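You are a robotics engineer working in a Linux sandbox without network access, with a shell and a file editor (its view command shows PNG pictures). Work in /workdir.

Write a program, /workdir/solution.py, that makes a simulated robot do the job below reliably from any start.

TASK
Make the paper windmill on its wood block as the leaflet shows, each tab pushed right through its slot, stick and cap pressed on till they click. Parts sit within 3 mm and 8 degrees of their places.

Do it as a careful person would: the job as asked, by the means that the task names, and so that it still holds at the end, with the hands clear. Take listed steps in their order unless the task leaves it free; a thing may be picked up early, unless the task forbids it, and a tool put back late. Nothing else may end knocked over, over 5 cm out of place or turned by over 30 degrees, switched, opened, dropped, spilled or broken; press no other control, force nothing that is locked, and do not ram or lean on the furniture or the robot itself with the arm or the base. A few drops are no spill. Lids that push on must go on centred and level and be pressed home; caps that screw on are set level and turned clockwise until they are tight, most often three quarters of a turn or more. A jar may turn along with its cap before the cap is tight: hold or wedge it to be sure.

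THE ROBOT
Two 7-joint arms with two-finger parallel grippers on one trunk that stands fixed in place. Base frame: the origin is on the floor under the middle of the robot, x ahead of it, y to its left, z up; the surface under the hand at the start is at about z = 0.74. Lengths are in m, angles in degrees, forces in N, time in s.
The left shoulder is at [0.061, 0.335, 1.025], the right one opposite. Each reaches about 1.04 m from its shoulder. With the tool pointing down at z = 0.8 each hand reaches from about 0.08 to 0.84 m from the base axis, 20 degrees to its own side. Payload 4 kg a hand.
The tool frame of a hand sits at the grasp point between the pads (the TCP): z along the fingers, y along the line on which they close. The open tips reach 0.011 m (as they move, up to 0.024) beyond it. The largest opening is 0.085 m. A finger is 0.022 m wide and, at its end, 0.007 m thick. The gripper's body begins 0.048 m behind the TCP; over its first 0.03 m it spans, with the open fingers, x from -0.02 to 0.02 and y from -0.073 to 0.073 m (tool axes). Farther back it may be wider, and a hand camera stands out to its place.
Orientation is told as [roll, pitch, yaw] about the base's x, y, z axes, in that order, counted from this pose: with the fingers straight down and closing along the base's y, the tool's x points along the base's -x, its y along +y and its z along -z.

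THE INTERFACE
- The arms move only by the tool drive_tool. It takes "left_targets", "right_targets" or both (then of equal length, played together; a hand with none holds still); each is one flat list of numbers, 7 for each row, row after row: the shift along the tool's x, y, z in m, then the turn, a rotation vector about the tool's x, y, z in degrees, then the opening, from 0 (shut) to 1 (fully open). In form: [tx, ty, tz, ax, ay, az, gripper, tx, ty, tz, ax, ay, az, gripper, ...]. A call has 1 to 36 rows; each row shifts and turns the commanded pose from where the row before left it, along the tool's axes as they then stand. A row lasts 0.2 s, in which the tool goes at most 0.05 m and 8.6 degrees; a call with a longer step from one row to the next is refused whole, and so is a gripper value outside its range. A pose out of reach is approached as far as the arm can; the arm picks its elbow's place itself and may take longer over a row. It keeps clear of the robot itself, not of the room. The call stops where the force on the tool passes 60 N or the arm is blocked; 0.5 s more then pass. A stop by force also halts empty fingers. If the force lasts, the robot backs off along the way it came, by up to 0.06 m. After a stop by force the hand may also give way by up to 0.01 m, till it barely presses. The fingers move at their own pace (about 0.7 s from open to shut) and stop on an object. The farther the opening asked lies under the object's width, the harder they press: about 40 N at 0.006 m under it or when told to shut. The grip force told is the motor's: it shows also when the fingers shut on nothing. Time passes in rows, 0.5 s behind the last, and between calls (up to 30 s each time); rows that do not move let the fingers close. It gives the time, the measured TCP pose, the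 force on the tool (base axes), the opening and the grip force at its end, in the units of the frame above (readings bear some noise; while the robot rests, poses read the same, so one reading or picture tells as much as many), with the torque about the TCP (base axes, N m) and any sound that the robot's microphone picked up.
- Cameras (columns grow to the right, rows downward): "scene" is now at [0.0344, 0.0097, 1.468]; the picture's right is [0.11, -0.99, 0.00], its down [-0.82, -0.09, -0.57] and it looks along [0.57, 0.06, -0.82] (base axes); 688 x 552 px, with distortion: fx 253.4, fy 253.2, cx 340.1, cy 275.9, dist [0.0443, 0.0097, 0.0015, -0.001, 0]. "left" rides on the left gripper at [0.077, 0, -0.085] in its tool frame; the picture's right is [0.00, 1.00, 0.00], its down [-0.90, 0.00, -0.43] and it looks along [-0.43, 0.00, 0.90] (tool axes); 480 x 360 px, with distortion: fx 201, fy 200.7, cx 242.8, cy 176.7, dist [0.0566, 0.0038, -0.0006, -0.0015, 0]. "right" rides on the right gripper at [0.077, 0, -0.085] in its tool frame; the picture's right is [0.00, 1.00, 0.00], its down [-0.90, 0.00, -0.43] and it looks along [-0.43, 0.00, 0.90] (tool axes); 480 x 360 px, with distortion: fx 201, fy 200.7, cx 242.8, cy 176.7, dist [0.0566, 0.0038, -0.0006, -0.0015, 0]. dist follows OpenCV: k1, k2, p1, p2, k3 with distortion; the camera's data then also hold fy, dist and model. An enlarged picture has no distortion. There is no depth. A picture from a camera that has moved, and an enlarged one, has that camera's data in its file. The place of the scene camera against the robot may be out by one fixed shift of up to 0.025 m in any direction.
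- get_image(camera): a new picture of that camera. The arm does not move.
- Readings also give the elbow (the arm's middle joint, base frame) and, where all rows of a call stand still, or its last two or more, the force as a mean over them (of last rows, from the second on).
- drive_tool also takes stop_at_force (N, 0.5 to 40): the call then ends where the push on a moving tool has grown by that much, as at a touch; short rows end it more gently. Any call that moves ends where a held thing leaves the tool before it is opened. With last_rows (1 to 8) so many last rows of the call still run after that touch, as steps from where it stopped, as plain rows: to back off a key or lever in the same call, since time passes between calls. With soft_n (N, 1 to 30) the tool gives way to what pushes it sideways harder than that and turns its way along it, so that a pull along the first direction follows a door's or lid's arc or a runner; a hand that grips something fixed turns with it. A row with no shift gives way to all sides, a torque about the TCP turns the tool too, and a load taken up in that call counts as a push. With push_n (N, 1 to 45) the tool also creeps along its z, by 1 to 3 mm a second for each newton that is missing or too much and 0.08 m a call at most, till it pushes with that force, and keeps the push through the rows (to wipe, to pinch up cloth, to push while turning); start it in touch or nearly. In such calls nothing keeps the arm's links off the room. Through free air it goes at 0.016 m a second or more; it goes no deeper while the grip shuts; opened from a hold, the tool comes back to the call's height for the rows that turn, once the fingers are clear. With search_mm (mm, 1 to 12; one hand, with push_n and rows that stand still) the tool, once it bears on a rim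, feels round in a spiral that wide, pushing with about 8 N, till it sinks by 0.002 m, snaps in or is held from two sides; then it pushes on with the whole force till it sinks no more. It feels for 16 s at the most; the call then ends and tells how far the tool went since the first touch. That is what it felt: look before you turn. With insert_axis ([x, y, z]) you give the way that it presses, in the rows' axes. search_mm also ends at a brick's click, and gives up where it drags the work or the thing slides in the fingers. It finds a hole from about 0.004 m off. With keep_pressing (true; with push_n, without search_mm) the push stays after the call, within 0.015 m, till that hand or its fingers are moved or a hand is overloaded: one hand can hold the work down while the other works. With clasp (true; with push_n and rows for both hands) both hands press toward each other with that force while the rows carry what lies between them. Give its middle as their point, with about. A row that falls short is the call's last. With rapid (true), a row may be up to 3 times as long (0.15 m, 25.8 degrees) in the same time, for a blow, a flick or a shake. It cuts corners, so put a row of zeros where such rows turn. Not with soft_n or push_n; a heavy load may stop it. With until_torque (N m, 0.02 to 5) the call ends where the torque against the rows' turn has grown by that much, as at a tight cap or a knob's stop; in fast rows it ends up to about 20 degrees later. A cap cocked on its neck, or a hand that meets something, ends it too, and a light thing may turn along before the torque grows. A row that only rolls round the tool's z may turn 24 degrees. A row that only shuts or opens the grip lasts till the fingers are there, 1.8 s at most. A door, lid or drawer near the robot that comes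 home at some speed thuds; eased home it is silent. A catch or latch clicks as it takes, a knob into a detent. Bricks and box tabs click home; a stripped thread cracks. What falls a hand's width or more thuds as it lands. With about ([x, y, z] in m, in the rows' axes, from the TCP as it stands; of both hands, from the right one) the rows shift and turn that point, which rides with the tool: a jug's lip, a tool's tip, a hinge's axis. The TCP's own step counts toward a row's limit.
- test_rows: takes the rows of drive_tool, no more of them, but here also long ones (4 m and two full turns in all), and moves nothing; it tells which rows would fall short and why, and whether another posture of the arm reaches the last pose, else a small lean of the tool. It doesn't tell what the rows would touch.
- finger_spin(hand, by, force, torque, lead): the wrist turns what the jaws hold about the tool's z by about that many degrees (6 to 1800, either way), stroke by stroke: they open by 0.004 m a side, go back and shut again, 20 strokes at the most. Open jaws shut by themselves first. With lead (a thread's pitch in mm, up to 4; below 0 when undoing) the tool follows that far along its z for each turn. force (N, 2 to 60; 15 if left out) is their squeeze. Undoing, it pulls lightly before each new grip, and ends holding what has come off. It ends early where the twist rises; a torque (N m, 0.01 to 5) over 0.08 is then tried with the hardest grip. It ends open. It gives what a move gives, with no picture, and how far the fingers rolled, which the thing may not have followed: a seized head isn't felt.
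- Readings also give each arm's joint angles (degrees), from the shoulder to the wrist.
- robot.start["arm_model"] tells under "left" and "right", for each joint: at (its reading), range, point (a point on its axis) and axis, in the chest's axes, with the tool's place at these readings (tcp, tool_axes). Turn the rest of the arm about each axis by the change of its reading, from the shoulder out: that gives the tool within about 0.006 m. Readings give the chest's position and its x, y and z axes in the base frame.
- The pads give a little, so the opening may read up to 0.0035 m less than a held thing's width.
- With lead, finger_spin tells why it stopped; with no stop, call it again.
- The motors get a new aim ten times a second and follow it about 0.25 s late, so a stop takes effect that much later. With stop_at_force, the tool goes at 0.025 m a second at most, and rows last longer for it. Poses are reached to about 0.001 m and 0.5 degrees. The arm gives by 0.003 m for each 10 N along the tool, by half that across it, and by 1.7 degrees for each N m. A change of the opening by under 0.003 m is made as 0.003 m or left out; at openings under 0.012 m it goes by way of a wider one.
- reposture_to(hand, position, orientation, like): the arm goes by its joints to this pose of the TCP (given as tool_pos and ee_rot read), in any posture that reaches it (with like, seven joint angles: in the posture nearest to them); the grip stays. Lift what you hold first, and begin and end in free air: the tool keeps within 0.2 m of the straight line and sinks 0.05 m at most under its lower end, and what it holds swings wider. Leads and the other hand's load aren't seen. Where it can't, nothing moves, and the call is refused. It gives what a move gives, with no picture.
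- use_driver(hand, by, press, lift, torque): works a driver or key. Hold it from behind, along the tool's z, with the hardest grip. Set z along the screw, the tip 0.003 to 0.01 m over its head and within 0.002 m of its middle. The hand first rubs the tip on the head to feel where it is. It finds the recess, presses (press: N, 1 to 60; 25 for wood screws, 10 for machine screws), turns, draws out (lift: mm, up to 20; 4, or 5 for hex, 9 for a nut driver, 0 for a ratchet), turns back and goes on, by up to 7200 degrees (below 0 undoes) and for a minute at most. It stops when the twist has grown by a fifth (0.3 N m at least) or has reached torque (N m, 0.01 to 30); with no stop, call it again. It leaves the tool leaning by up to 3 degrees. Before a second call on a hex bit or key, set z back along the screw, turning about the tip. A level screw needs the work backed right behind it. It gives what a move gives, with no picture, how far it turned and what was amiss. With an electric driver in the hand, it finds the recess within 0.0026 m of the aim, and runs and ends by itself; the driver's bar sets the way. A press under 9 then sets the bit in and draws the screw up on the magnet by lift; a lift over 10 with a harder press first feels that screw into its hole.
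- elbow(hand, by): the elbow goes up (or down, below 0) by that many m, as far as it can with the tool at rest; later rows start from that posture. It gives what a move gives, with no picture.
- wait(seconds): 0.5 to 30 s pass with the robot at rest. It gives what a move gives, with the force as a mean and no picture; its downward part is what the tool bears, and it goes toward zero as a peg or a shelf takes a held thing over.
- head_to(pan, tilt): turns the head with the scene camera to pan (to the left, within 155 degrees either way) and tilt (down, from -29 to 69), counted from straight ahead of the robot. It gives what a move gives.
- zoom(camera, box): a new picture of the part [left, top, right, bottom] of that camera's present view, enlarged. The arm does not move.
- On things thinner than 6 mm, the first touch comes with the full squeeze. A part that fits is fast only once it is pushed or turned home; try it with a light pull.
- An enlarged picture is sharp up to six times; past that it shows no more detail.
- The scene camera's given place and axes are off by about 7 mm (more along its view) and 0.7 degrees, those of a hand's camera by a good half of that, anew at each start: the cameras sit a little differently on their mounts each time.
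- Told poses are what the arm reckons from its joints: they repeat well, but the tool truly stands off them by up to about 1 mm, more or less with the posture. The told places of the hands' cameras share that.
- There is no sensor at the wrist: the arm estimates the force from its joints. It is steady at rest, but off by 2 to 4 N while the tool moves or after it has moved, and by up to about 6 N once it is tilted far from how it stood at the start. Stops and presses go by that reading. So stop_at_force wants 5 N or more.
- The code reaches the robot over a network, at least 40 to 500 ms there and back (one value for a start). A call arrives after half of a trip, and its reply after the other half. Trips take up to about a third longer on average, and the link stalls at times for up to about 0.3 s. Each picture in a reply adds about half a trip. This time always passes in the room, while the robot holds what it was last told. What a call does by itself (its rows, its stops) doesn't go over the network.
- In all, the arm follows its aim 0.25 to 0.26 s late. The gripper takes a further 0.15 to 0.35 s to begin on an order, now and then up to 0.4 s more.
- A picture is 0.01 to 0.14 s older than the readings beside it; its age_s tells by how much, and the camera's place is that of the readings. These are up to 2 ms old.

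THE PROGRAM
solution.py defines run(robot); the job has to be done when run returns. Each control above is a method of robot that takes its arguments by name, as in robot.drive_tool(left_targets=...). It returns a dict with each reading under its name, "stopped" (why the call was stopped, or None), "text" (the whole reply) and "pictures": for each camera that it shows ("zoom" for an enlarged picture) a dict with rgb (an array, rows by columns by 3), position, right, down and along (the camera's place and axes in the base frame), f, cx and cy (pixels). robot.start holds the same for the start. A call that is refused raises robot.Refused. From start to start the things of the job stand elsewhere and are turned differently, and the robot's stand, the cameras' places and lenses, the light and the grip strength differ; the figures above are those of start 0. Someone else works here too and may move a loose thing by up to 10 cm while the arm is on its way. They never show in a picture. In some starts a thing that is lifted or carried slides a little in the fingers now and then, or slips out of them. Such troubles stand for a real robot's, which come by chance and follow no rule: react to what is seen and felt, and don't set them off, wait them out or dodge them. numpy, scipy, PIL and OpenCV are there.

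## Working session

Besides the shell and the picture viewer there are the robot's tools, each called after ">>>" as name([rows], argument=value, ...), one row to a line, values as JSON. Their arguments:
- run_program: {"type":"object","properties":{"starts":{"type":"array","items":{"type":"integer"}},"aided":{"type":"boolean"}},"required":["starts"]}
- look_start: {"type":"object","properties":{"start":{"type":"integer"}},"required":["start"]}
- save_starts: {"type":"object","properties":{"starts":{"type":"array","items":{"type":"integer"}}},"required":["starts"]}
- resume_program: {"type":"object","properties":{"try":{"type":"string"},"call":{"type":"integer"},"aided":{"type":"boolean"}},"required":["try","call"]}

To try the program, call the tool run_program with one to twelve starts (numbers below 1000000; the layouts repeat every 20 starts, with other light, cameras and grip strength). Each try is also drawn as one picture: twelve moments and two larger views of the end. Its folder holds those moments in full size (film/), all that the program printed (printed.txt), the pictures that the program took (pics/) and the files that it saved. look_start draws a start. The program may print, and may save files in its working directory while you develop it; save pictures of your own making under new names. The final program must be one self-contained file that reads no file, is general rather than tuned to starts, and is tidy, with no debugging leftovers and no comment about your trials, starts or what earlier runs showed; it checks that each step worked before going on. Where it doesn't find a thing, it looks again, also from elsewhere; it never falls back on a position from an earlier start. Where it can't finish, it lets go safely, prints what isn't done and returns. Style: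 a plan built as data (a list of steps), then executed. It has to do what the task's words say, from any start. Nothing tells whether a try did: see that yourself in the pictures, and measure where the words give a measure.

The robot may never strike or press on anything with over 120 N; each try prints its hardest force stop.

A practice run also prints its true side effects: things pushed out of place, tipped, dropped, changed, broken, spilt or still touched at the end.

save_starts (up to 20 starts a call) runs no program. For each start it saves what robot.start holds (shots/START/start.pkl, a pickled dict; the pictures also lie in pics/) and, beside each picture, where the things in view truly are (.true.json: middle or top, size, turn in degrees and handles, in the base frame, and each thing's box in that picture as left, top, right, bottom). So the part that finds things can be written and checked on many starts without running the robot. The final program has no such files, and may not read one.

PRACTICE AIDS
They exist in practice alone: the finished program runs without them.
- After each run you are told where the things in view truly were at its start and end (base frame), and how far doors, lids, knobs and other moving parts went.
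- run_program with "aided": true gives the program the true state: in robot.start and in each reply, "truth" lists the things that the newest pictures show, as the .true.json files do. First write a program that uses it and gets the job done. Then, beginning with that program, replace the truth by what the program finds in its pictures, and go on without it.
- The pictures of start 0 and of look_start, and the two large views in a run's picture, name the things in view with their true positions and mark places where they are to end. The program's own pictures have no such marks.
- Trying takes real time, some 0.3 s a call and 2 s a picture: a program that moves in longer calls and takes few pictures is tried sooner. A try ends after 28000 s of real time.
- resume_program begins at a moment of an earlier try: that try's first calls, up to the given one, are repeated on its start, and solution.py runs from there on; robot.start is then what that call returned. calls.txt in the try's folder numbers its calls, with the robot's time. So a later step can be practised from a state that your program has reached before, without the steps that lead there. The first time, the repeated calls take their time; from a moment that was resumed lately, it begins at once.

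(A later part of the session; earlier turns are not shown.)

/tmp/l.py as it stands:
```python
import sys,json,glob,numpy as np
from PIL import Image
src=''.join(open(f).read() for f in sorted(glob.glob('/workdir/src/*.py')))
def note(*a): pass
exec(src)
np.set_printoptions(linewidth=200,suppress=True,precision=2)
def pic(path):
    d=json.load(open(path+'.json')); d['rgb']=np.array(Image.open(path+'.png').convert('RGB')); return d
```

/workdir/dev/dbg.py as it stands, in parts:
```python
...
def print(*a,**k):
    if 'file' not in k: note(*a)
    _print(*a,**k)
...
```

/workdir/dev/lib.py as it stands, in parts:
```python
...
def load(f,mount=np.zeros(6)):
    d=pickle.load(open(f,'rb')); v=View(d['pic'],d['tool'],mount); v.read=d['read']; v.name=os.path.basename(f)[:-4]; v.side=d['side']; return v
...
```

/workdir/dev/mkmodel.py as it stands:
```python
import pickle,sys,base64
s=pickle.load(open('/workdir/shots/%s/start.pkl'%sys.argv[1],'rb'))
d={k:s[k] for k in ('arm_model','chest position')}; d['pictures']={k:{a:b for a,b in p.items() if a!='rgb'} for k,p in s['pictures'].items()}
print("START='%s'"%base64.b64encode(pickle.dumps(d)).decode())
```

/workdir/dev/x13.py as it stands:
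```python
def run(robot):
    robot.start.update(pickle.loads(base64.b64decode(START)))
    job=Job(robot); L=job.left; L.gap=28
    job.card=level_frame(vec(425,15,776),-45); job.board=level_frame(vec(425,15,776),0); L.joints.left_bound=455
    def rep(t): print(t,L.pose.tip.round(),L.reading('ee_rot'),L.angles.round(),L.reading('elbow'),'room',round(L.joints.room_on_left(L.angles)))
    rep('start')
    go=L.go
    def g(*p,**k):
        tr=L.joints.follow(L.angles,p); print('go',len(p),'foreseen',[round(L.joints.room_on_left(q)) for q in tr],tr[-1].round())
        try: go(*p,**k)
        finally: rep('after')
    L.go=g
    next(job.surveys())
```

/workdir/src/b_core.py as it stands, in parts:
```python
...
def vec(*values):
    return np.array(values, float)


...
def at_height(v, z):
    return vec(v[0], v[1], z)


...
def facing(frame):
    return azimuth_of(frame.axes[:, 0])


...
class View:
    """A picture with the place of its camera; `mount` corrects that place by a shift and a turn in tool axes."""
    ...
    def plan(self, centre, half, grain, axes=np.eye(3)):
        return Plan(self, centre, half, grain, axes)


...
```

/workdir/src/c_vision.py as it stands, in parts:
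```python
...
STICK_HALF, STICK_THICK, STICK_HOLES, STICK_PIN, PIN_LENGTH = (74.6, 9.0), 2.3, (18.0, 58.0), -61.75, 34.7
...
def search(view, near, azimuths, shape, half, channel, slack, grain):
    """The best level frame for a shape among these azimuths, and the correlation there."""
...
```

>>> run_program(starts=[60,61,62,63,66,69,72,75,76,78], aided=true)

```text
start 60: the program crashed; ended at 58 s after 32 calls; force stops 0; side effects: none; picture: runs/064_start60/film.png
truly, at the start (base frame, m): hub bead middle [0.427, 0.305, 0.757], turned -91.0 degrees; hub bead middle [0.496, 0.381, 0.757], turned -14.0 degrees; windmill card middle [0.525, 0.165, 0.776], turned -45.0 degrees; pinned stick middle [0.527, 0.33, 0.781], turned 0.0 degrees; pin cap middle [0.691, 0.388, 0.76], turned 146.0 degrees; windmill card fourth tip middle [0.471, 0.079, 0.776], turned to -0.0 degrees (shut 149.0, open 0.0); windmill card fourth vane middle [0.511, 0.093, 0.776], turned to -0.0 degrees (shut 80.0, open 0.0); windmill card second vane middle [0.539, 0.237, 0.776], turned to -0.0 degrees (shut 80.0, open 0.0); windmill card second tip middle [0.579, 0.251, 0.776], turned to -0.0 degrees (shut 149.0, open 0.0); windmill card third tip middle [0.439, 0.219, 0.776], turned to -0.0 degrees (shut 149.0, open 0.0); windmill card third vane middle [0.453, 0.179, 0.776], turned to -0.0 degrees (shut 80.0, open 0.0); paper windmill board middle [0.525, 0.045, 0.765], turned -90.0 degrees; windmill card first tip middle [0.611, 0.111, 0.776], turned to -0.0 degrees (shut 149.0, open 0.0); windmill card first vane middle [0.597, 0.151, 0.776], turned to -0.0 degrees (shut 80.0, open 0.0); bamboo handle middle [0.525, -0.248, 0.791], turned -90.0 degrees
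truly, at the end (base frame, m): hub bead middle [0.427, 0.305, 0.757], turned -91.0 degrees; hub bead middle [0.496, 0.381, 0.757], turned -14.0 degrees; windmill card middle [0.525, 0.164, 0.776], turned -46.0 degrees; pinned stick middle [0.534, 0.3, 0.763], turned 1.0 degrees; pin cap middle [0.691, 0.388, 0.76], turned 146.0 degrees; windmill card second tip middle [0.58, 0.25, 0.775], turned to -0.1 degrees (shut 149.0, open 0.0); windmill card second vane middle [0.54, 0.236, 0.776], turned to -0.7 degrees (shut 80.0, open 0.0); windmill card third tip middle [0.439, 0.219, 0.776], turned to -0.0 degrees (shut 149.0, open 0.0); windmill card third vane middle [0.453, 0.179, 0.776], turned to -0.0 degrees (shut 80.0, open 0.0); bamboo handle middle [0.525, -0.248, 0.791], turned -90.0 degrees; windmill card first vane middle [0.596, 0.149, 0.776], turned to -0.0 degrees (shut 80.0, open 0.0); windmill card first tip middle [0.611, 0.109, 0.776], turned to -0.0 degrees (shut 149.0, open 0.0); windmill card fourth vane middle [0.51, 0.092, 0.776], turned to -0.0 degrees (shut 80.0, open 0.0); windmill card fourth tip middle [0.47, 0.078, 0.776], turned to -0.0 degrees (shut 149.0, open 0.0)
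truly, parts that move: windmill card fourth tip turns from 149 (shut) to 0 (open) degrees: -0 at the start, -0 to -0 on the way, -0 at the end; windmill card fourth vane turns from 80 (shut) to 0 (open) degrees: -0 at the start, -0 to -0 on the way, -0 at the end; windmill card second vane turns from 80 (shut) to 0 (open) degrees: -0 at the start, -0.7 to -0 on the way, -0.7 at the end; windmill card second tip turns from 149 (shut) to 0 (open) degrees: -0 at the start, -0.1 to -0 on the way, -0.1 at the end; windmill card third tip turns from 149 (shut) to 0 (open) degrees: -0 at the start, -0 to -0 on the way, -0 at the end; windmill card third vane turns from 80 (shut) to 0 (open) degrees: -0 at the start, -0 to -0 on the way, -0 at the end; windmill card first tip turns from 149 (shut) to 0 (open) degrees: -0 at the start, -0 to -0 on the way, -0 at the end; windmill card first vane turns from 80 (shut) to 0 (open) degrees: -0 at the start, -0 to -0 on the way, -0 at the end
DROP row 1 155
call 28
Traceback (most recent call last):
  File "solution.py", line 1925, in run
    mid=1000*np.array(t['middle']); print(mid-job.board.origin,{k:v for k,v in t.items() if k in('turn','tilt','size')})
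                      ~^^^^^^^^^^
KeyError: 'middle'

start 61: the program crashed; ended at 60 s after 34 calls; force stops 0; side effects: none; picture: runs/064_start61/film.png
truly, at the start (base frame, m): hub bead middle [0.514, 0.374, 0.746], turned -136.0 degrees; hub bead middle [0.455, 0.278, 0.757], turned -153.0 degrees; windmill card middle [0.475, 0.065, 0.776], turned -45.0 degrees; pinned stick middle [0.477, 0.23, 0.781], turned 0.0 degrees; pin cap middle [0.605, 0.303, 0.76], turned -122.0 degrees; windmill card fourth tip middle [0.421, -0.021, 0.776], turned to -0.0 degrees (shut 149.0, open 0.0); windmill card fourth vane middle [0.461, -0.007, 0.776], turned to -0.0 degrees (shut 80.0, open 0.0); windmill card third vane middle [0.403, 0.079, 0.776], turned to -0.0 degrees (shut 80.0, open 0.0); windmill card third tip middle [0.389, 0.119, 0.776], turned to -0.0 degrees (shut 149.0, open 0.0); paper windmill board middle [0.475, -0.055, 0.765], turned -90.0 degrees; windmill card first tip middle [0.561, 0.011, 0.776], turned to -0.0 degrees (shut 149.0, open 0.0); windmill card first vane middle [0.547, 0.051, 0.776], turned to -0.0 degrees (shut 80.0, open 0.0); windmill card second vane middle [0.489, 0.137, 0.776], turned to -0.0 degrees (shut 80.0, open 0.0); windmill card second tip middle [0.529, 0.151, 0.776], turned to -0.0 degrees (shut 149.0, open 0.0); bamboo handle middle [0.475, -0.348, 0.791], turned -90.0 degrees
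truly, at the end (base frame, m): hub bead middle [0.514, 0.374, 0.746], turned -136.0 degrees; hub bead middle [0.455, 0.278, 0.757], turned -153.0 degrees; windmill card middle [0.475, 0.065, 0.776], turned -45.0 degrees; pinned stick middle [0.485, -0.006, 0.795], turned -47.0 degrees; pin cap middle [0.605, 0.303, 0.76], turned -122.0 degrees; bamboo handle middle [0.475, -0.348, 0.791], turned -90.0 degrees; windmill card second tip middle [0.529, 0.151, 0.776], turned to -0.0 degrees (shut 149.0, open 0.0); windmill card second vane middle [0.489, 0.137, 0.776], turned to -0.0 degrees (shut 80.0, open 0.0); windmill card third tip middle [0.389, 0.119, 0.776], turned to -0.0 degrees (shut 149.0, open 0.0); windmill card third vane middle [0.403, 0.079, 0.776], turned to -0.0 degrees (shut 80.0, open 0.0); windmill card first vane middle [0.547, 0.051, 0.776], turned to -0.0 degrees (shut 80.0, open 0.0); windmill card first tip middle [0.561, 0.011, 0.776], turned to -0.0 degrees (shut 149.0, open 0.0); windmill card fourth vane middle [0.461, -0.007, 0.776], turned to -0.0 degrees (shut 80.0, open 0.0); windmill card fourth tip middle [0.421, -0.021, 0.776], turned to -0.0 degrees (shut 149.0, open 0.0)
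truly, parts that move: windmill card fourth tip turns from 149 (shut) to 0 (open) degrees: -0 at the start, -0 to -0 on the way, -0 at the end; windmill card fourth vane turns from 80 (shut) to 0 (open) degrees: -0 at the start, -0 to -0 on the way, -0 at the end; windmill card third vane turns from 80 (shut) to 0 (open) degrees: -0 at the start, -0 to -0 on the way, -0 at the end; windmill card third tip turns from 149 (shut) to 0 (open) degrees: -0 at the start, -0 to -0 on the way, -0 at the end; windmill card first tip turns from 149 (shut) to 0 (open) degrees: -0 at the start, -0 to -0 on the way, -0 at the end; windmill card first vane turns from 80 (shut) to 0 (open) degrees: -0 at the start, -0 to -0 on the way, -0 at the end; windmill card second vane turns from 80 (shut) to 0 (open) degrees: -0 at the start, -0 to -0 on the way, -0 at the end; windmill card second tip turns from 149 (shut) to 0 (open) degrees: -0 at the start, -0 to -0 on the way, -0 at the end
DROP row 6 -74
call 30
Traceback (most recent call last):
  File "solution.py", line 1925, in run
    mid=1000*np.array(t['middle']); print(mid-job.board.origin,{k:v for k,v in t.items() if k in('turn','tilt','size')})
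                      ~^^^^^^^^^^
KeyError: 'middle'

start 62: the program crashed; ended at 62 s after 33 calls; force stops 0; side effects: none; picture: runs/064_start62/film.png
truly, at the start (base frame, m): hub bead middle [0.635, 0.386, 0.757], turned 134.0 degrees; hub bead middle [0.579, 0.26, 0.757], turned 127.0 degrees; windmill card middle [0.475, 0.115, 0.776], turned -45.0 degrees; pinned stick middle [0.477, 0.28, 0.781], turned 0.0 degrees; pin cap middle [0.56, 0.339, 0.76], turned 87.0 degrees; windmill card fourth tip middle [0.421, 0.029, 0.776], turned to -0.0 degrees (shut 149.0, open 0.0); windmill card second tip middle [0.529, 0.202, 0.776], turned to -0.0 degrees (shut 149.0, open 0.0); windmill card fourth vane middle [0.461, 0.043, 0.776], turned to -0.0 degrees (shut 80.0, open 0.0); windmill card second vane middle [0.489, 0.187, 0.776], turned to -0.0 degrees (shut 80.0, open 0.0); paper windmill board middle [0.475, -0.005, 0.765], turned -90.0 degrees; windmill card third vane middle [0.403, 0.129, 0.776], turned to -0.0 degrees (shut 80.0, open 0.0); windmill card third tip middle [0.389, 0.169, 0.776], turned to -0.0 degrees (shut 149.0, open 0.0); windmill card first tip middle [0.561, 0.061, 0.776], turned to -0.0 degrees (shut 149.0, open 0.0); windmill card first vane middle [0.547, 0.101, 0.776], turned to -0.0 degrees (shut 80.0, open 0.0); bamboo handle middle [0.475, -0.298, 0.791], turned -90.0 degrees
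truly, at the end (base frame, m): hub bead middle [0.635, 0.386, 0.757], turned 134.0 degrees; hub bead middle [0.579, 0.26, 0.757], turned 127.0 degrees; windmill card middle [0.475, 0.115, 0.776], turned -45.0 degrees; pinned stick middle [0.485, 0.067, 0.795], turned -44.0 degrees; pin cap middle [0.56, 0.339, 0.76], turned 87.0 degrees; windmill card second tip middle [0.529, 0.202, 0.776], turned to -0.0 degrees (shut 149.0, open 0.0); windmill card second vane middle [0.489, 0.187, 0.776], turned to -0.0 degrees (shut 80.0, open 0.0); bamboo handle middle [0.475, -0.298, 0.791], turned -90.0 degrees; windmill card third tip middle [0.389, 0.169, 0.776], turned to -0.0 degrees (shut 149.0, open 0.0); windmill card third vane middle [0.403, 0.129, 0.776], turned to -0.0 degrees (shut 80.0, open 0.0); windmill card first vane middle [0.547, 0.101, 0.776], turned to -0.0 degrees (shut 80.0, open 0.0); windmill card first tip middle [0.561, 0.061, 0.776], turned to -0.0 degrees (shut 149.0, open 0.0); windmill card fourth vane middle [0.461, 0.043, 0.776], turned to -0.0 degrees (shut 80.0, open 0.0); windmill card fourth tip middle [0.421, 0.029, 0.776], turned to -0.0 degrees (shut 149.0, open 0.0)
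truly, parts that move: windmill card fourth tip turns from 149 (shut) to 0 (open) degrees: -0 at the start, -0 to -0 on the way, -0 at the end; windmill card second tip turns from 149 (shut) to 0 (open) degrees: -0 at the start, -0 to -0 on the way, -0 at the end; windmill card fourth vane turns from 80 (shut) to 0 (open) degrees: -0 at the start, -0 to -0 on the way, -0 at the end; windmill card second vane turns from 80 (shut) to 0 (open) degrees: -0 at the start, -0 to -0 on the way, -0 at the end; windmill card third vane turns from 80 (shut) to 0 (open) degrees: -0 at the start, -0 to -0 on the way, -0 at the end; windmill card third tip turns from 149 (shut) to 0 (open) degrees: -0 at the start, -0 to -0 on the way, -0 at the end; windmill card first tip turns from 149 (shut) to 0 (open) degrees: -0 at the start, -0 to -0 on the way, -0 at the end; windmill card first vane turns from 80 (shut) to 0 (open) degrees: -0 at the start, -0 to -0 on the way, -0 at the end
DROP row 6 -78
call 29
Traceback (most recent call last):
  File "solution.py", line 1925, in run
    mid=1000*np.array(t['middle']); print(mid-job.board.origin,{k:v for k,v in t.items() if k in('turn','tilt','size')})
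                      ~^^^^^^^^^^
KeyError: 'middle'

start 63: the program crashed; ended at 68 s after 39 calls; force stops 0; side effects: none; picture: runs/064_start63/film.png
truly, at the start (base frame, m): hub bead middle [0.641, 0.412, 0.757], turned 18.0 degrees; hub bead middle [0.532, 0.241, 0.757], turned -145.0 degrees; windmill card middle [0.525, 0.115, 0.776], turned -45.0 degrees; pinned stick middle [0.527, 0.28, 0.781], turned 0.0 degrees; pin cap middle [0.644, 0.316, 0.76], turned 110.0 degrees; windmill card fourth tip middle [0.471, 0.029, 0.776], turned to -0.0 degrees (shut 149.0, open 0.0); windmill card fourth vane middle [0.511, 0.043, 0.776], turned to -0.0 degrees (shut 80.0, open 0.0); paper windmill board middle [0.525, -0.005, 0.765], turned -90.0 degrees; bamboo handle middle [0.525, -0.298, 0.791], turned -90.0 degrees; windmill card third vane middle [0.453, 0.129, 0.776], turned to -0.0 degrees (shut 80.0, open 0.0); windmill card first tip middle [0.611, 0.061, 0.776], turned to -0.0 degrees (shut 149.0, open 0.0); windmill card first vane middle [0.597, 0.101, 0.776], turned to -0.0 degrees (shut 80.0, open 0.0); windmill card third tip middle [0.439, 0.169, 0.776], turned to -0.0 degrees (shut 149.0, open 0.0); windmill card second vane middle [0.539, 0.187, 0.776], turned to -0.0 degrees (shut 80.0, open 0.0); windmill card second tip middle [0.579, 0.201, 0.776], turned to -0.0 degrees (shut 149.0, open 0.0)
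truly, at the end (base frame, m): hub bead middle [0.641, 0.412, 0.757], turned 18.0 degrees; hub bead middle [0.532, 0.241, 0.757], turned -145.0 degrees; windmill card middle [0.525, 0.115, 0.776], turned -45.0 degrees; pinned stick middle [0.525, 0.238, 0.782], turned -10.0 degrees; pin cap middle [0.644, 0.316, 0.76], turned 110.0 degrees; windmill card second tip middle [0.58, 0.201, 0.776], turned to 0.0 degrees (shut 149.0, open 0.0); windmill card second vane middle [0.539, 0.187, 0.776], turned to 0.0 degrees (shut 80.0, open 0.0); windmill card third tip middle [0.439, 0.169, 0.776], turned to -0.0 degrees (shut 149.0, open 0.0); bamboo handle middle [0.525, -0.298, 0.791], turned -90.0 degrees; windmill card third vane middle [0.453, 0.129, 0.776], turned to -0.0 degrees (shut 80.0, open 0.0); windmill card first vane middle [0.597, 0.1, 0.776], turned to -0.0 degrees (shut 80.0, open 0.0); windmill card first tip middle [0.611, 0.06, 0.776], turned to -0.0 degrees (shut 149.0, open 0.0); windmill card fourth vane middle [0.511, 0.043, 0.776], turned to -0.0 degrees (shut 80.0, open 0.0); windmill card fourth tip middle [0.471, 0.029, 0.776], turned to -0.0 degrees (shut 149.0, open 0.0)
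truly, parts that move: windmill card fourth tip turns from 149 (shut) to 0 (open) degrees: -0 at the start, -0 to -0 on the way, -0 at the end; windmill card fourth vane turns from 80 (shut) to 0 (open) degrees: -0 at the start, -0 to -0 on the way, -0 at the end; windmill card third vane turns from 80 (shut) to 0 (open) degrees: -0 at the start, -0 to -0 on the way, -0 at the end; windmill card first tip turns from 149 (shut) to 0 (open) degrees: -0 at the start, -0 to -0 on the way, -0 at the end; windmill card first vane turns from 80 (shut) to 0 (open) degrees: -0 at the start, -0 to -0 on the way, -0 at the end; windmill card third tip turns from 149 (shut) to 0 (open) degrees: -0 at the start, -0 to -0 on the way, -0 at the end; windmill card second vane turns from 80 (shut) to 0 (open) degrees: -0 at the start, -0 to -0 on the way, 0 at the end; windmill card second tip turns from 149 (shut) to 0 (open) degrees: -0 at the start, -0 to -0 on the way, 0 at the end
DROP row 1 143
call 34
Traceback (most recent call last):
  File "solution.py", line 1925, in run
    mid=1000*np.array(t['middle']); print(mid-job.board.origin,{k:v for k,v in t.items() if k in('turn','tilt','size')})
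                      ~^^^^^^^^^^
KeyError: 'middle'

start 66: the program crashed; ended at 70 s after 37 calls; force stops 0; side effects: none; picture: runs/064_start66/film.png
truly, at the start (base frame, m): hub bead middle [0.5, 0.129, 0.757], turned -145.0 degrees; hub bead middle [0.546, 0.309, 0.757], turned 146.0 degrees; windmill card middle [0.525, 0.015, 0.776], turned -45.0 degrees; pinned stick middle [0.527, 0.18, 0.781], turned 0.0 degrees; pin cap middle [0.624, 0.265, 0.76], turned 149.0 degrees; windmill card fourth tip middle [0.471, -0.071, 0.776], turned to -0.0 degrees (shut 149.0, open 0.0); windmill card fourth vane middle [0.511, -0.057, 0.776], turned to -0.0 degrees (shut 80.0, open 0.0); windmill card third vane middle [0.453, 0.029, 0.776], turned to -0.0 degrees (shut 80.0, open 0.0); windmill card third tip middle [0.439, 0.069, 0.776], turned to -0.0 degrees (shut 149.0, open 0.0); paper windmill board middle [0.525, -0.105, 0.765], turned -90.0 degrees; windmill card second vane middle [0.539, 0.087, 0.776], turned to -0.0 degrees (shut 80.0, open 0.0); windmill card second tip middle [0.579, 0.102, 0.776], turned to -0.0 degrees (shut 149.0, open 0.0); windmill card first tip middle [0.611, -0.039, 0.776], turned to -0.0 degrees (shut 149.0, open 0.0); windmill card first vane middle [0.597, 0.001, 0.776], turned to -0.0 degrees (shut 80.0, open 0.0)
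truly, at the end (base frame, m): hub bead middle [0.5, 0.128, 0.757], turned -146.0 degrees; hub bead middle [0.546, 0.309, 0.757], turned 146.0 degrees; windmill card middle [0.525, 0.015, 0.776], turned -45.0 degrees; pinned stick middle [0.524, 0.144, 0.769], turned -7.0 degrees; pin cap middle [0.624, 0.265, 0.76], turned 149.0 degrees; bamboo handle middle [0.525, -0.398, 0.791], turned -90.0 degrees; windmill card second tip middle [0.579, 0.102, 0.776], turned to -0.0 degrees (shut 149.0, open 0.0); windmill card second vane middle [0.539, 0.087, 0.776], turned to -0.0 degrees (shut 80.0, open 0.0); windmill card third tip middle [0.439, 0.069, 0.776], turned to -0.0 degrees (shut 149.0, open 0.0); windmill card third vane middle [0.453, 0.029, 0.776], turned to -0.0 degrees (shut 80.0, open 0.0); windmill card first vane middle [0.597, 0.001, 0.776], turned to -0.0 degrees (shut 80.0, open 0.0); windmill card first tip middle [0.611, -0.039, 0.776], turned to -0.0 degrees (shut 149.0, open 0.0); windmill card fourth vane middle [0.511, -0.057, 0.776], turned to -0.0 degrees (shut 80.0, open 0.0); windmill card fourth tip middle [0.471, -0.071, 0.776], turned to -0.0 degrees (shut 149.0, open 0.0)
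truly, parts that move: windmill card fourth tip turns from 149 (shut) to 0 (open) degrees: -0 at the start, -0 to -0 on the way, -0 at the end; windmill card fourth vane turns from 80 (shut) to 0 (open) degrees: -0 at the start, -0 to -0 on the way, -0 at the end; windmill card third vane turns from 80 (shut) to 0 (open) degrees: -0 at the start, -0 to -0 on the way, -0 at the end; windmill card third tip turns from 149 (shut) to 0 (open) degrees: -0 at the start, -0 to -0 on the way, -0 at the end; windmill card second vane turns from 80 (shut) to 0 (open) degrees: -0 at the start, -0 to -0 on the way, -0 at the end; windmill card second tip turns from 149 (shut) to 0 (open) degrees: -0 at the start, -0 to -0 on the way, -0 at the end; windmill card first tip turns from 149 (shut) to 0 (open) degrees: -0 at the start, -0 to -0 on the way, -0 at the end; windmill card first vane turns from 80 (shut) to 0 (open) degrees: -0 at the start, -0 to -0 on the way, -0 at the end
DROP row 1 132
call 30
Traceback (most recent call last):
  File "solution.py", line 1925, in run
    mid=1000*np.array(t['middle']); print(mid-job.board.origin,{k:v for k,v in t.items() if k in('turn','tilt','size')})
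                      ~^^^^^^^^^^
KeyError: 'middle'

start 69: the program crashed; ended at 65 s after 35 calls; force stops 0; side effects: none; picture: runs/064_start69/film.png
truly, at the start (base frame, m): hub bead middle [0.388, 0.231, 0.757], turned 89.0 degrees; hub bead middle [0.608, 0.297, 0.757], turned -152.0 degrees; windmill card middle [0.475, 0.015, 0.776], turned -45.0 degrees; pinned stick middle [0.477, 0.18, 0.781], turned 0.0 degrees; pin cap middle [0.615, 0.222, 0.76], turned 46.0 degrees; windmill card fourth tip middle [0.421, -0.071, 0.776], turned to -0.0 degrees (shut 149.0, open 0.0); windmill card fourth vane middle [0.461, -0.057, 0.776], turned to -0.0 degrees (shut 80.0, open 0.0); paper windmill board middle [0.475, -0.105, 0.765], turned -90.0 degrees; windmill card first tip middle [0.561, -0.039, 0.776], turned to -0.0 degrees (shut 149.0, open 0.0); windmill card third vane middle [0.403, 0.029, 0.776], turned to -0.0 degrees (shut 80.0, open 0.0); windmill card first vane middle [0.547, 0.001, 0.776], turned to -0.0 degrees (shut 80.0, open 0.0); windmill card third tip middle [0.389, 0.069, 0.776], turned to -0.0 degrees (shut 149.0, open 0.0); windmill card second vane middle [0.489, 0.087, 0.776], turned to -0.0 degrees (shut 80.0, open 0.0); windmill card second tip middle [0.529, 0.101, 0.776], turned to -0.0 degrees (shut 149.0, open 0.0); bamboo handle middle [0.475, -0.398, 0.791], turned -90.0 degrees
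truly, at the end (base frame, m): hub bead middle [0.388, 0.231, 0.757], turned 89.0 degrees; hub bead middle [0.608, 0.297, 0.757], turned -152.0 degrees; windmill card middle [0.475, 0.015, 0.776], turned -45.0 degrees; pinned stick middle [0.479, 0.171, 0.781], turned -2.0 degrees; pin cap middle [0.615, 0.222, 0.76], turned 46.0 degrees; bamboo handle middle [0.475, -0.398, 0.791], turned -90.0 degrees; windmill card second tip middle [0.529, 0.101, 0.776], turned to -0.0 degrees (shut 149.0, open 0.0); windmill card second vane middle [0.489, 0.087, 0.776], turned to -0.0 degrees (shut 80.0, open 0.0); windmill card third tip middle [0.389, 0.069, 0.776], turned to -0.0 degrees (shut 149.0, open 0.0); windmill card third vane middle [0.403, 0.029, 0.776], turned to -0.0 degrees (shut 80.0, open 0.0); windmill card first vane middle [0.547, 0.001, 0.776], turned to -0.0 degrees (shut 80.0, open 0.0); windmill card first tip middle [0.561, -0.039, 0.776], turned to -0.0 degrees (shut 149.0, open 0.0); windmill card fourth vane middle [0.461, -0.057, 0.776], turned to -0.0 degrees (shut 80.0, open 0.0); windmill card fourth tip middle [0.421, -0.071, 0.776], turned to -0.0 degrees (shut 149.0, open 0.0)
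truly, parts that move: windmill card fourth tip turns from 149 (shut) to 0 (open) degrees: -0 at the start, -0 to -0 on the way, -0 at the end; windmill card fourth vane turns from 80 (shut) to 0 (open) degrees: -0 at the start, -0 to -0 on the way, -0 at the end; windmill card first tip turns from 149 (shut) to 0 (open) degrees: -0 at the start, -0 to -0 on the way, -0 at the end; windmill card third vane turns from 80 (shut) to 0 (open) degrees: -0 at the start, -0 to -0 on the way, -0 at the end; windmill card first vane turns from 80 (shut) to 0 (open) degrees: -0 at the start, -0 to -0 on the way, -0 at the end; windmill card third tip turns from 149 (shut) to 0 (open) degrees: -0 at the start, -0 to -0 on the way, -0 at the end; windmill card second vane turns from 80 (shut) to 0 (open) degrees: -0 at the start, -0 to -0 on the way, -0 at the end; windmill card second tip turns from 149 (shut) to 0 (open) degrees: -0 at the start, -0 to -0 on the way, -0 at the end
DROP row 0 166
call 30
Traceback (most recent call last):
  File "solution.py", line 1925, in run
    mid=1000*np.array(t['middle']); print(mid-job.board.origin,{k:v for k,v in t.items() if k in('turn','tilt','size')})
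                      ~^^^^^^^^^^
KeyError: 'middle'

start 72: the program crashed; ended at 65 s after 37 calls; force stops 0; side effects: none; picture: runs/064_start72/film.png
truly, at the start (base frame, m): hub bead middle [0.308, 0.256, 0.757], turned -107.0 degrees; hub bead middle [0.345, 0.234, 0.757], turned 33.0 degrees; windmill card middle [0.425, 0.015, 0.776], turned -45.0 degrees; pinned stick middle [0.427, 0.18, 0.781], turned 0.0 degrees; pin cap middle [0.511, 0.307, 0.76], turned -40.0 degrees; windmill card fourth vane middle [0.411, -0.057, 0.776], turned to -0.0 degrees (shut 80.0, open 0.0); windmill card fourth tip middle [0.371, -0.071, 0.776], turned to -0.0 degrees (shut 149.0, open 0.0); windmill card first tip middle [0.511, -0.039, 0.776], turned to -0.0 degrees (shut 149.0, open 0.0); windmill card first vane middle [0.497, 0.001, 0.776], turned to -0.0 degrees (shut 80.0, open 0.0); paper windmill board middle [0.425, -0.105, 0.765], turned -90.0 degrees; windmill card third vane middle [0.353, 0.029, 0.776], turned to -0.0 degrees (shut 80.0, open 0.0); windmill card second vane middle [0.439, 0.087, 0.776], turned to -0.0 degrees (shut 80.0, open 0.0); windmill card third tip middle [0.339, 0.069, 0.776], turned to -0.0 degrees (shut 149.0, open 0.0); windmill card second tip middle [0.479, 0.102, 0.776], turned to -0.0 degrees (shut 149.0, open 0.0); bamboo handle middle [0.425, -0.398, 0.791], turned -90.0 degrees; paper windmill leaflet middle [0.791, -0.148, 0.873], turned -71.0 degrees
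truly, at the end (base frame, m): hub bead middle [0.308, 0.256, 0.757], turned -107.0 degrees; hub bead middle [0.345, 0.234, 0.757], turned 33.0 degrees; windmill card middle [0.425, 0.015, 0.776], turned -45.0 degrees; pinned stick middle [0.438, -0.107, 0.788], turned -52.0 degrees; pin cap middle [0.511, 0.307, 0.76], turned -40.0 degrees; bamboo handle middle [0.425, -0.398, 0.791], turned -90.0 degrees; windmill card second tip middle [0.479, 0.102, 0.776], turned to -0.0 degrees (shut 149.0, open 0.0); windmill card second vane middle [0.439, 0.087, 0.776], turned to -0.0 degrees (shut 80.0, open 0.0); windmill card third tip middle [0.339, 0.069, 0.776], turned to -0.0 degrees (shut 149.0, open 0.0); windmill card third vane middle [0.353, 0.029, 0.776], turned to -0.0 degrees (shut 80.0, open 0.0); windmill card first vane middle [0.497, 0.001, 0.776], turned to -0.0 degrees (shut 80.0, open 0.0); windmill card first tip middle [0.511, -0.039, 0.776], turned to -0.0 degrees (shut 149.0, open 0.0); windmill card fourth vane middle [0.411, -0.057, 0.776], turned to -0.4 degrees (shut 80.0, open 0.0); windmill card fourth tip middle [0.371, -0.071, 0.775], turned to -0.0 degrees (shut 149.0, open 0.0)
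truly, parts that move: windmill card fourth vane turns from 80 (shut) to 0 (open) degrees: -0 at the start, -0.4 to -0 on the way, -0.4 at the end; windmill card fourth tip turns from 149 (shut) to 0 (open) degrees: -0 at the start, -0 to -0 on the way, -0 at the end; windmill card first tip turns from 149 (shut) to 0 (open) degrees: -0 at the start, -0 to -0 on the way, -0 at the end; windmill card first vane turns from 80 (shut) to 0 (open) degrees: -0 at the start, -0 to -0 on the way, -0 at the end; windmill card third vane turns from 80 (shut) to 0 (open) degrees: -0 at the start, -0 to -0 on the way, -0 at the end; windmill card second vane turns from 80 (shut) to 0 (open) degrees: -0 at the start, -0 to -0 on the way, -0 at the end; windmill card third tip turns from 149 (shut) to 0 (open) degrees: -0 at the start, -0 to -0 on the way, -0 at the end; windmill card second tip turns from 149 (shut) to 0 (open) degrees: -0 at the start, -0 to -0 on the way, -0 at the end
DROP row 7 -87
call 32
Traceback (most recent call last):
  File "solution.py", line 1925, in run
    mid=1000*np.array(t['middle']); print(mid-job.board.origin,{k:v for k,v in t.items() if k in('turn','tilt','size')})
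                      ~^^^^^^^^^^
KeyError: 'middle'

start 75: the program crashed; ended at 68 s after 38 calls; force stops 0; side effects: none; picture: runs/064_start75/film.png
truly, at the start (base frame, m): hub bead middle [0.504, 0.248, 0.757], turned -136.0 degrees; hub bead middle [0.321, 0.152, 0.757], turned -20.0 degrees; windmill card middle [0.425, 0.015, 0.776], turned -45.0 degrees; pinned stick middle [0.427, 0.18, 0.781], turned 0.0 degrees; pin cap middle [0.527, 0.299, 0.76], turned 151.0 degrees; windmill card fourth tip middle [0.371, -0.071, 0.776], turned to -0.0 degrees (shut 149.0, open 0.0); windmill card fourth vane middle [0.411, -0.057, 0.776], turned to -0.0 degrees (shut 80.0, open 0.0); windmill card third vane middle [0.353, 0.029, 0.776], turned to -0.0 degrees (shut 80.0, open 0.0); windmill card second tip middle [0.479, 0.102, 0.776], turned to -0.0 degrees (shut 149.0, open 0.0); windmill card third tip middle [0.339, 0.069, 0.776], turned to -0.0 degrees (shut 149.0, open 0.0); windmill card first vane middle [0.497, 0.001, 0.776], turned to -0.0 degrees (shut 80.0, open 0.0); windmill card first tip middle [0.511, -0.039, 0.776], turned to -0.0 degrees (shut 149.0, open 0.0); windmill card second vane middle [0.439, 0.087, 0.776], turned to -0.0 degrees (shut 80.0, open 0.0); paper windmill board middle [0.425, -0.105, 0.765], turned -90.0 degrees
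truly, at the end (base frame, m): hub bead middle [0.504, 0.248, 0.757], turned -136.0 degrees; hub bead middle [0.321, 0.152, 0.757], turned -20.0 degrees; windmill card middle [0.425, 0.015, 0.776], turned -45.0 degrees; pinned stick middle [0.429, 0.142, 0.769], turned -6.0 degrees; pin cap middle [0.527, 0.299, 0.76], turned 151.0 degrees; bamboo handle middle [0.425, -0.398, 0.791], turned -90.0 degrees; windmill card second tip middle [0.479, 0.102, 0.776], turned to -0.0 degrees (shut 149.0, open 0.0); windmill card second vane middle [0.439, 0.087, 0.776], turned to -0.0 degrees (shut 80.0, open 0.0); windmill card third tip middle [0.339, 0.069, 0.776], turned to -0.0 degrees (shut 149.0, open 0.0); windmill card third vane middle [0.353, 0.029, 0.776], turned to -0.0 degrees (shut 80.0, open 0.0); windmill card first vane middle [0.497, 0.001, 0.776], turned to -0.0 degrees (shut 80.0, open 0.0); windmill card first tip middle [0.511, -0.039, 0.776], turned to -0.0 degrees (shut 149.0, open 0.0); windmill card fourth vane middle [0.411, -0.057, 0.776], turned to -0.0 degrees (shut 80.0, open 0.0); windmill card fourth tip middle [0.371, -0.071, 0.776], turned to -0.0 degrees (shut 149.0, open 0.0)
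truly, parts that move: windmill card fourth tip turns from 149 (shut) to 0 (open) degrees: -0 at the start, -0 to -0 on the way, -0 at the end; windmill card fourth vane turns from 80 (shut) to 0 (open) degrees: -0 at the start, -0 to -0 on the way, -0 at the end; windmill card third vane turns from 80 (shut) to 0 (open) degrees: -0 at the start, -0 to -0 on the way, -0 at the end; windmill card second tip turns from 149 (shut) to 0 (open) degrees: -0 at the start, -0 to -0 on the way, -0 at the end; windmill card third tip turns from 149 (shut) to 0 (open) degrees: -0 at the start, -0 to -0 on the way, -0 at the end; windmill card first vane turns from 80 (shut) to 0 (open) degrees: -0 at the start, -0 to -0 on the way, -0 at the end; windmill card first tip turns from 149 (shut) to 0 (open) degrees: -0 at the start, -0 to -0 on the way, -0 at the end; windmill card second vane turns from 80 (shut) to 0 (open) degrees: -0 at the start, -0 to -0 on the way, -0 at the end
DROP row 1 133
call 33
Traceback (most recent call last):
  File "solution.py", line 1925, in run
    mid=1000*np.array(t['middle']); print(mid-job.board.origin,{k:v for k,v in t.items() if k in('turn','tilt','size')})
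                      ~^^^^^^^^^^
KeyError: 'middle'

start 76: the program crashed; ended at 63 s after 37 calls; force stops 0; side effects: none; picture: runs/064_start76/film.png
truly, at the start (base frame, m): hub bead middle [0.632, 0.124, 0.757], turned -21.0 degrees; hub bead middle [0.39, 0.177, 0.757], turned 87.0 degrees; windmill card middle [0.525, -0.035, 0.776], turned -45.0 degrees; pinned stick middle [0.527, 0.13, 0.781], turned 0.0 degrees; pin cap middle [0.659, 0.19, 0.76], turned 156.0 degrees; windmill card fourth tip middle [0.471, -0.121, 0.776], turned to -0.0 degrees (shut 149.0, open 0.0); windmill card fourth vane middle [0.511, -0.107, 0.776], turned to -0.0 degrees (shut 80.0, open 0.0); windmill card third vane middle [0.453, -0.021, 0.776], turned to -0.0 degrees (shut 80.0, open 0.0); windmill card third tip middle [0.439, 0.019, 0.776], turned to -0.0 degrees (shut 149.0, open 0.0); paper windmill board middle [0.525, -0.155, 0.765], turned -90.0 degrees; windmill card first vane middle [0.597, -0.049, 0.776], turned to -0.0 degrees (shut 80.0, open 0.0); windmill card first tip middle [0.611, -0.089, 0.776], turned to -0.0 degrees (shut 149.0, open 0.0); windmill card second vane middle [0.539, 0.037, 0.776], turned to -0.0 degrees (shut 80.0, open 0.0); windmill card second tip middle [0.579, 0.051, 0.776], turned to -0.0 degrees (shut 149.0, open 0.0); bamboo handle middle [0.525, -0.448, 0.791], turned -90.0 degrees
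truly, at the end (base frame, m): hub bead middle [0.632, 0.124, 0.757], turned -21.0 degrees; hub bead middle [0.39, 0.177, 0.757], turned 87.0 degrees; windmill card middle [0.524, -0.035, 0.776], turned -46.0 degrees; pinned stick middle [0.533, 0.076, 0.769], turned -3.0 degrees; pin cap middle [0.659, 0.19, 0.76], turned 156.0 degrees; windmill card second tip middle [0.58, 0.051, 0.775], turned to -0.7 degrees (shut 149.0, open 0.0); windmill card second vane middle [0.54, 0.037, 0.776], turned to -1.1 degrees (shut 80.0, open 0.0); bamboo handle middle [0.525, -0.448, 0.791], turned -90.0 degrees; windmill card third tip middle [0.439, 0.021, 0.776], turned to -0.0 degrees (shut 149.0, open 0.0); windmill card third vane middle [0.453, -0.019, 0.776], turned to -0.0 degrees (shut 80.0, open 0.0); windmill card first vane middle [0.596, -0.05, 0.776], turned to -0.0 degrees (shut 80.0, open 0.0); windmill card first tip middle [0.61, -0.09, 0.776], turned to -0.0 degrees (shut 149.0, open 0.0); windmill card fourth vane middle [0.509, -0.106, 0.776], turned to -0.0 degrees (shut 80.0, open 0.0); windmill card fourth tip middle [0.469, -0.12, 0.776], turned to -0.0 degrees (shut 149.0, open 0.0); paper windmill board middle [0.525, -0.155, 0.765], turned -90.0 degrees
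truly, parts that move: windmill card fourth tip turns from 149 (shut) to 0 (open) degrees: -0 at the start, -0 to -0 on the way, -0 at the end; windmill card fourth vane turns from 80 (shut) to 0 (open) degrees: -0 at the start, -0 to -0 on the way, -0 at the end; windmill card third vane turns from 80 (shut) to 0 (open) degrees: -0 at the start, -0 to -0 on the way, -0 at the end; windmill card third tip turns from 149 (shut) to 0 (open) degrees: -0 at the start, -0 to -0 on the way, -0 at the end; windmill card first vane turns from 80 (shut) to 0 (open) degrees: -0 at the start, -0 to -0 on the way, -0 at the end; windmill card first tip turns from 149 (shut) to 0 (open) degrees: -0 at the start, -0 to -0 on the way, -0 at the end; windmill card second vane turns from 80 (shut) to 0 (open) degrees: -0 at the start, -1.1 to -0 on the way, -1.1 at the end; windmill card second tip turns from 149 (shut) to 0 (open) degrees: -0 at the start, -0.7 to -0 on the way, -0.7 at the end
DROP row 1 133
call 30
Traceback (most recent call last):
  File "solution.py", line 1925, in run
    mid=1000*np.array(t['middle']); print(mid-job.board.origin,{k:v for k,v in t.items() if k in('turn','tilt','size')})
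                      ~^^^^^^^^^^
KeyError: 'middle'

start 78: the program crashed; ended at 63 s after 36 calls; force stops 0; side effects: none; picture: runs/064_start78/film.png
truly, at the start (base frame, m): hub bead middle [0.422, 0.221, 0.757], turned -46.0 degrees; hub bead middle [0.485, 0.312, 0.757], turned -107.0 degrees; windmill card middle [0.475, 0.015, 0.776], turned -45.0 degrees; pinned stick middle [0.477, 0.18, 0.781], turned 0.0 degrees; pin cap middle [0.595, 0.215, 0.76], turned 158.0 degrees; windmill card fourth vane middle [0.461, -0.057, 0.776], turned to -0.0 degrees (shut 80.0, open 0.0); windmill card fourth tip middle [0.421, -0.071, 0.776], turned to -0.0 degrees (shut 149.0, open 0.0); windmill card third vane middle [0.403, 0.029, 0.776], turned to -0.0 degrees (shut 80.0, open 0.0); windmill card first tip middle [0.561, -0.039, 0.776], turned to -0.0 degrees (shut 149.0, open 0.0); windmill card second tip middle [0.529, 0.101, 0.776], turned to -0.0 degrees (shut 149.0, open 0.0); windmill card first vane middle [0.547, 0.001, 0.776], turned to -0.0 degrees (shut 80.0, open 0.0); windmill card second vane middle [0.489, 0.087, 0.776], turned to -0.0 degrees (shut 80.0, open 0.0); paper windmill board middle [0.475, -0.105, 0.765], turned -90.0 degrees; windmill card third tip middle [0.389, 0.069, 0.776], turned to -0.0 degrees (shut 149.0, open 0.0); paper windmill leaflet middle [0.801, -0.123, 0.873], turned -83.0 degrees; bamboo handle middle [0.475, -0.398, 0.791], turned -90.0 degrees
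truly, at the end (base frame, m): hub bead middle [0.422, 0.221, 0.757], turned -46.0 degrees; hub bead middle [0.485, 0.312, 0.757], turned -107.0 degrees; windmill card middle [0.475, 0.015, 0.776], turned -45.0 degrees; pinned stick middle [0.486, -0.051, 0.795], turned -47.0 degrees; pin cap middle [0.595, 0.215, 0.76], turned 158.0 degrees; bamboo handle middle [0.475, -0.398, 0.791], turned -90.0 degrees; windmill card second tip middle [0.529, 0.101, 0.776], turned to -0.0 degrees (shut 149.0, open 0.0); windmill card second vane middle [0.489, 0.087, 0.776], turned to -0.0 degrees (shut 80.0, open 0.0); windmill card third tip middle [0.389, 0.069, 0.776], turned to -0.0 degrees (shut 149.0, open 0.0); windmill card third vane middle [0.403, 0.029, 0.776], turned to -0.0 degrees (shut 80.0, open 0.0); windmill card first vane middle [0.547, 0.001, 0.776], turned to -0.0 degrees (shut 80.0, open 0.0); windmill card first tip middle [0.561, -0.039, 0.776], turned to -0.0 degrees (shut 149.0, open 0.0); windmill card fourth vane middle [0.461, -0.057, 0.776], turned to -0.0 degrees (shut 80.0, open 0.0); windmill card fourth tip middle [0.421, -0.071, 0.776], turned to -0.0 degrees (shut 149.0, open 0.0)
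truly, parts that move: windmill card fourth vane turns from 80 (shut) to 0 (open) degrees: -0 at the start, -0 to -0 on the way, -0 at the end; windmill card fourth tip turns from 149 (shut) to 0 (open) degrees: -0 at the start, -0 to -0 on the way, -0 at the end; windmill card third vane turns from 80 (shut) to 0 (open) degrees: -0 at the start, -0 to -0 on the way, -0 at the end; windmill card first tip turns from 149 (shut) to 0 (open) degrees: -0 at the start, -0 to -0 on the way, -0 at the end; windmill card second tip turns from 149 (shut) to 0 (open) degrees: -0 at the start, -0 to -0 on the way, -0 at the end; windmill card first vane turns from 80 (shut) to 0 (open) degrees: -0 at the start, -0 to -0 on the way, -0 at the end; windmill card second vane turns from 80 (shut) to 0 (open) degrees: -0 at the start, -0 to -0 on the way, -0 at the end; windmill card third tip turns from 149 (shut) to 0 (open) degrees: -0 at the start, -0 to -0 on the way, -0 at the end
DROP row 6 -80
call 31
Traceback (most recent call last):
  File "solution.py", line 1925, in run
    mid=1000*np.array(t['middle']); print(mid-job.board.origin,{k:v for k,v in t.items() if k in('turn','tilt','size')})
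                      ~^^^^^^^^^^
KeyError: 'middle'
```

```bash
cd /workdir
cat > /tmp/crop.py <<'EOF'
exec(open('/tmp/l.py').read())
import pickle
tiles=[]
for s in (60,63,66,72,75,76):
    d='runs/064_start%d'%s; P=pickle.load(open(d+'/job_drop.pkl','rb')); b=P['board'][1][0]
    f=sorted(glob.glob(d+'/v/*survey.pkl'))[-1]; v=pickle.load(open(f,'rb')); V=View(v['pic'],v['tool'],P['_h']['left'][0])
    if s==60: print([t for t in v['read']['truth'] if 'stick' in t['name']])
    print(s,[(t.get('tilt'),t.get('size')) for t in v['read']['truth'] if 'stick' in t['name']])
    tiles.append(V.plan(b+vec(0,130 if s!=72 else -100,-15),(120,80),0.55).rgb[::-1].astype(np.uint8))
Image.fromarray(np.vstack([np.hstack(tiles[:3]),np.hstack(tiles[3:])])).save('/tmp/m.png')
EOF
python3 /tmp/crop.py
```

```text
[{'name': 'pinned stick', 'centre': [0.534, 0.3, 0.763], 'size': [0.149, 0.018, 0.037], 'yaw': 1.0, 'tilt': 80, 'foot_top_z': [0.751, 0.775]}]
60 [(80, [0.149, 0.018, 0.037])]
63 [(10, [0.149, 0.018, 0.037])]
66 [(0, [0.149, 0.018, 0.037])]
72 [(18, [0.149, 0.018, 0.037])]
75 [(0, [0.149, 0.018, 0.037])]
76 [(0, [0.149, 0.018, 0.037])]
```

View /tmp/m.png

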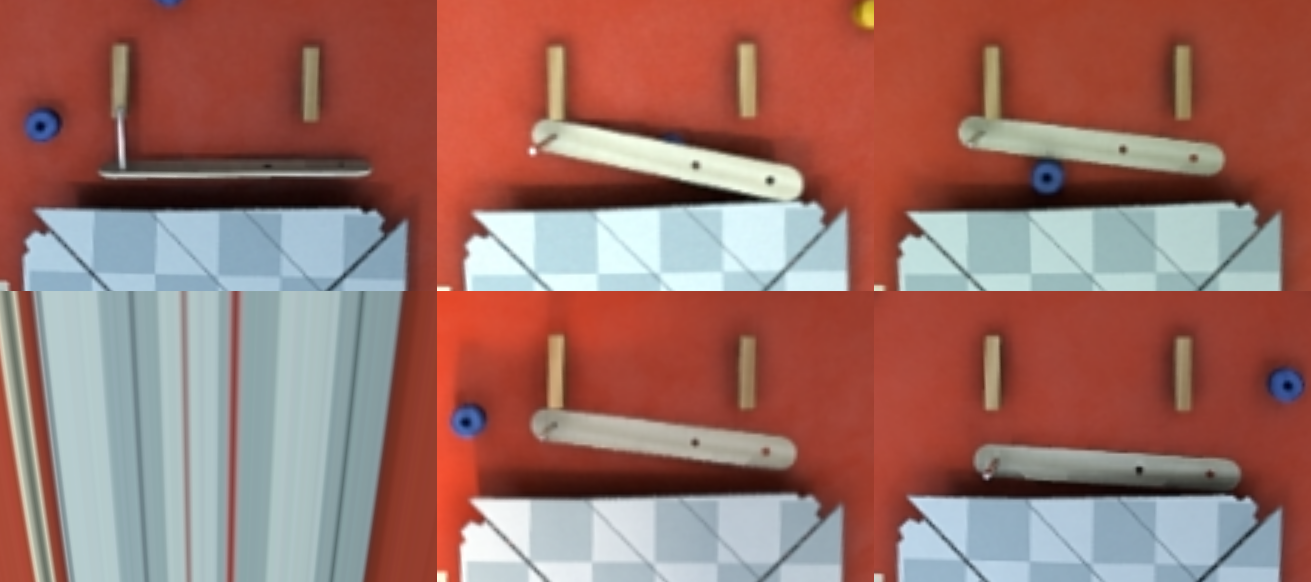

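```bash
cd /workdir && cat > /tmp/so.py <<'EOF'
exec(open('/tmp/l.py').read())
import pickle,time
def bar_shape(half):
    return lambda x, y: half - np.hypot(np.maximum(np.abs(x) - STICK_HALF[0] + half, 0), y)
def unred(rgb): return np.clip((rgb[...,1]/(rgb[...,0]+1)-0.5)/0.3,0,1)
def th(ch): return lambda rgb: ndimage.white_tophat(ch(rgb),25)
cases=[]
for s in (60,63,66,69,75,76):
    d='runs/064_start%d'%s; P=pickle.load(open(d+'/job_drop.pkl','rb')); b=P['board'][1][0]
    v=pickle.load(open(sorted(glob.glob(d+'/v/*survey.pkl'))[-1],'rb')); cases.append((s,View(v['pic'],v['tool'],P['_h']['left'][0]),b))
for n,f,b in [('115a','061_start115/pics/046_left',(425,15)),('115b','061_start115/pics/054_left',(425,15)),('45_62','045_start62/pics/036_left',(475,115)),('45_65','045_start65/pics/041_left',(475,15)),('45_65x','045_start65/pics/036_left',(475,15)),('45_75','045_start75/pics/045_left',(425,15)),('45_73','045_start73/pics/037_left',(475,115))]+[('102',f[5:-4],(475,115)) for f in sorted(glob.glob('runs/052_start102/pics/0*_left.png'))[2:3]]:
    cases.append((n,View(pic('runs/'+f)),vec(*b,776)))
for n,V,b in cases:
    out=[]; t=time.time()
    for ch,half in ((warmth,9),(pale,9),(unred,9),(unred,4),(warmth,4)):
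        st,sc=search(V,at_height(V.origin,b[2]-10),np.arange(0,180,3.0),bar_shape(half),(STICK_HALF[0]+6,half+8),th(ch),130,1.2)
        out.append('%.2f(%4d%5d%4d)'%(sc,*(st.origin-b)[:2],facing(st)))
    print('%-6s'%n,*out,'%.1f'%(time.time()-t))
EOF
python3 /tmp/so.py
```

```text
60     0.60(   8  119   0) 0.41(-121   68  90) 0.68(   9  119   0) 0.85(   9  117   0) 0.85(   8  117   0) 5.3
63     0.70(   7  123 168) 0.90(   6  123 168) 0.71(   3  124 170) 0.42(   4  129 171) 0.58(  27  299   0) 5.3
66     0.83(  -1  130 173) 0.93(  -1  130 173) 0.87(   0  130 173) 0.46(   0  135 173) 0.59( -64  298   0) 5.3
69     0.73(   5  156 177) 0.88(   4  156 177) 0.84(   5  156 177) 0.47(   3  151 177) 0.58(  20  299   0) 5.0
75     0.85(   3  129 172) 0.89(   4  129 173) 0.90(   4  129 172) 0.47(   4  125 173) 0.51( -74  301   0) 3.9
76     0.84(   7  113 177) 0.76(   7  116   0) 0.93(   7  113 177) 0.48(   8  118 177) 0.56( -40  299   0) 4.0
115a   0.60(   5  109 169) 0.47( -68  294   0) 0.69(   6  111 172) 0.85(   6  112 171) 0.86(   5  112 170) 4.5
115b   0.64(  10  111 169) 0.42( -62  290   0) 0.74(  11  111 170) 0.75(  10  111 170) 0.77(   9  111 170) 5.0
45_62  0.79(  -2   90 164) 0.42( -55  115  38) 0.43(-121   75  89) 0.44( -56  204  89) 0.58(  69  306   0) 4.8
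45_65  0.84( 110   27 143) 0.60( -18   70  91) 0.64( -17   25  91) 0.43( -18   25  87) 0.53( 110   27 141) 5.5
45_65x 0.38( -20  128  92) 0.41( -18  124  91) 0.41( -17  114  91) 0.43(  47  232  89) 0.56( 163  349   0) 4.1
45_75  0.81(  14  -66 134) 0.64(-119  -24  90) 0.64(-119  -25  90) 0.45(-119  -23  89) 0.53( 103  -15  90) 3.5
45_73  0.76(  92   85 161) 0.42( 110  299   0) 0.38(  31  106  30) 0.43( 134  294   0) 0.54( 159  296   0) 4.3
102    0.91(   6  121 168) 0.87(   5  122 170) 0.91(   6  121 168) 0.48(   7  126 168) 0.58(  81  303   0) 4.7
```

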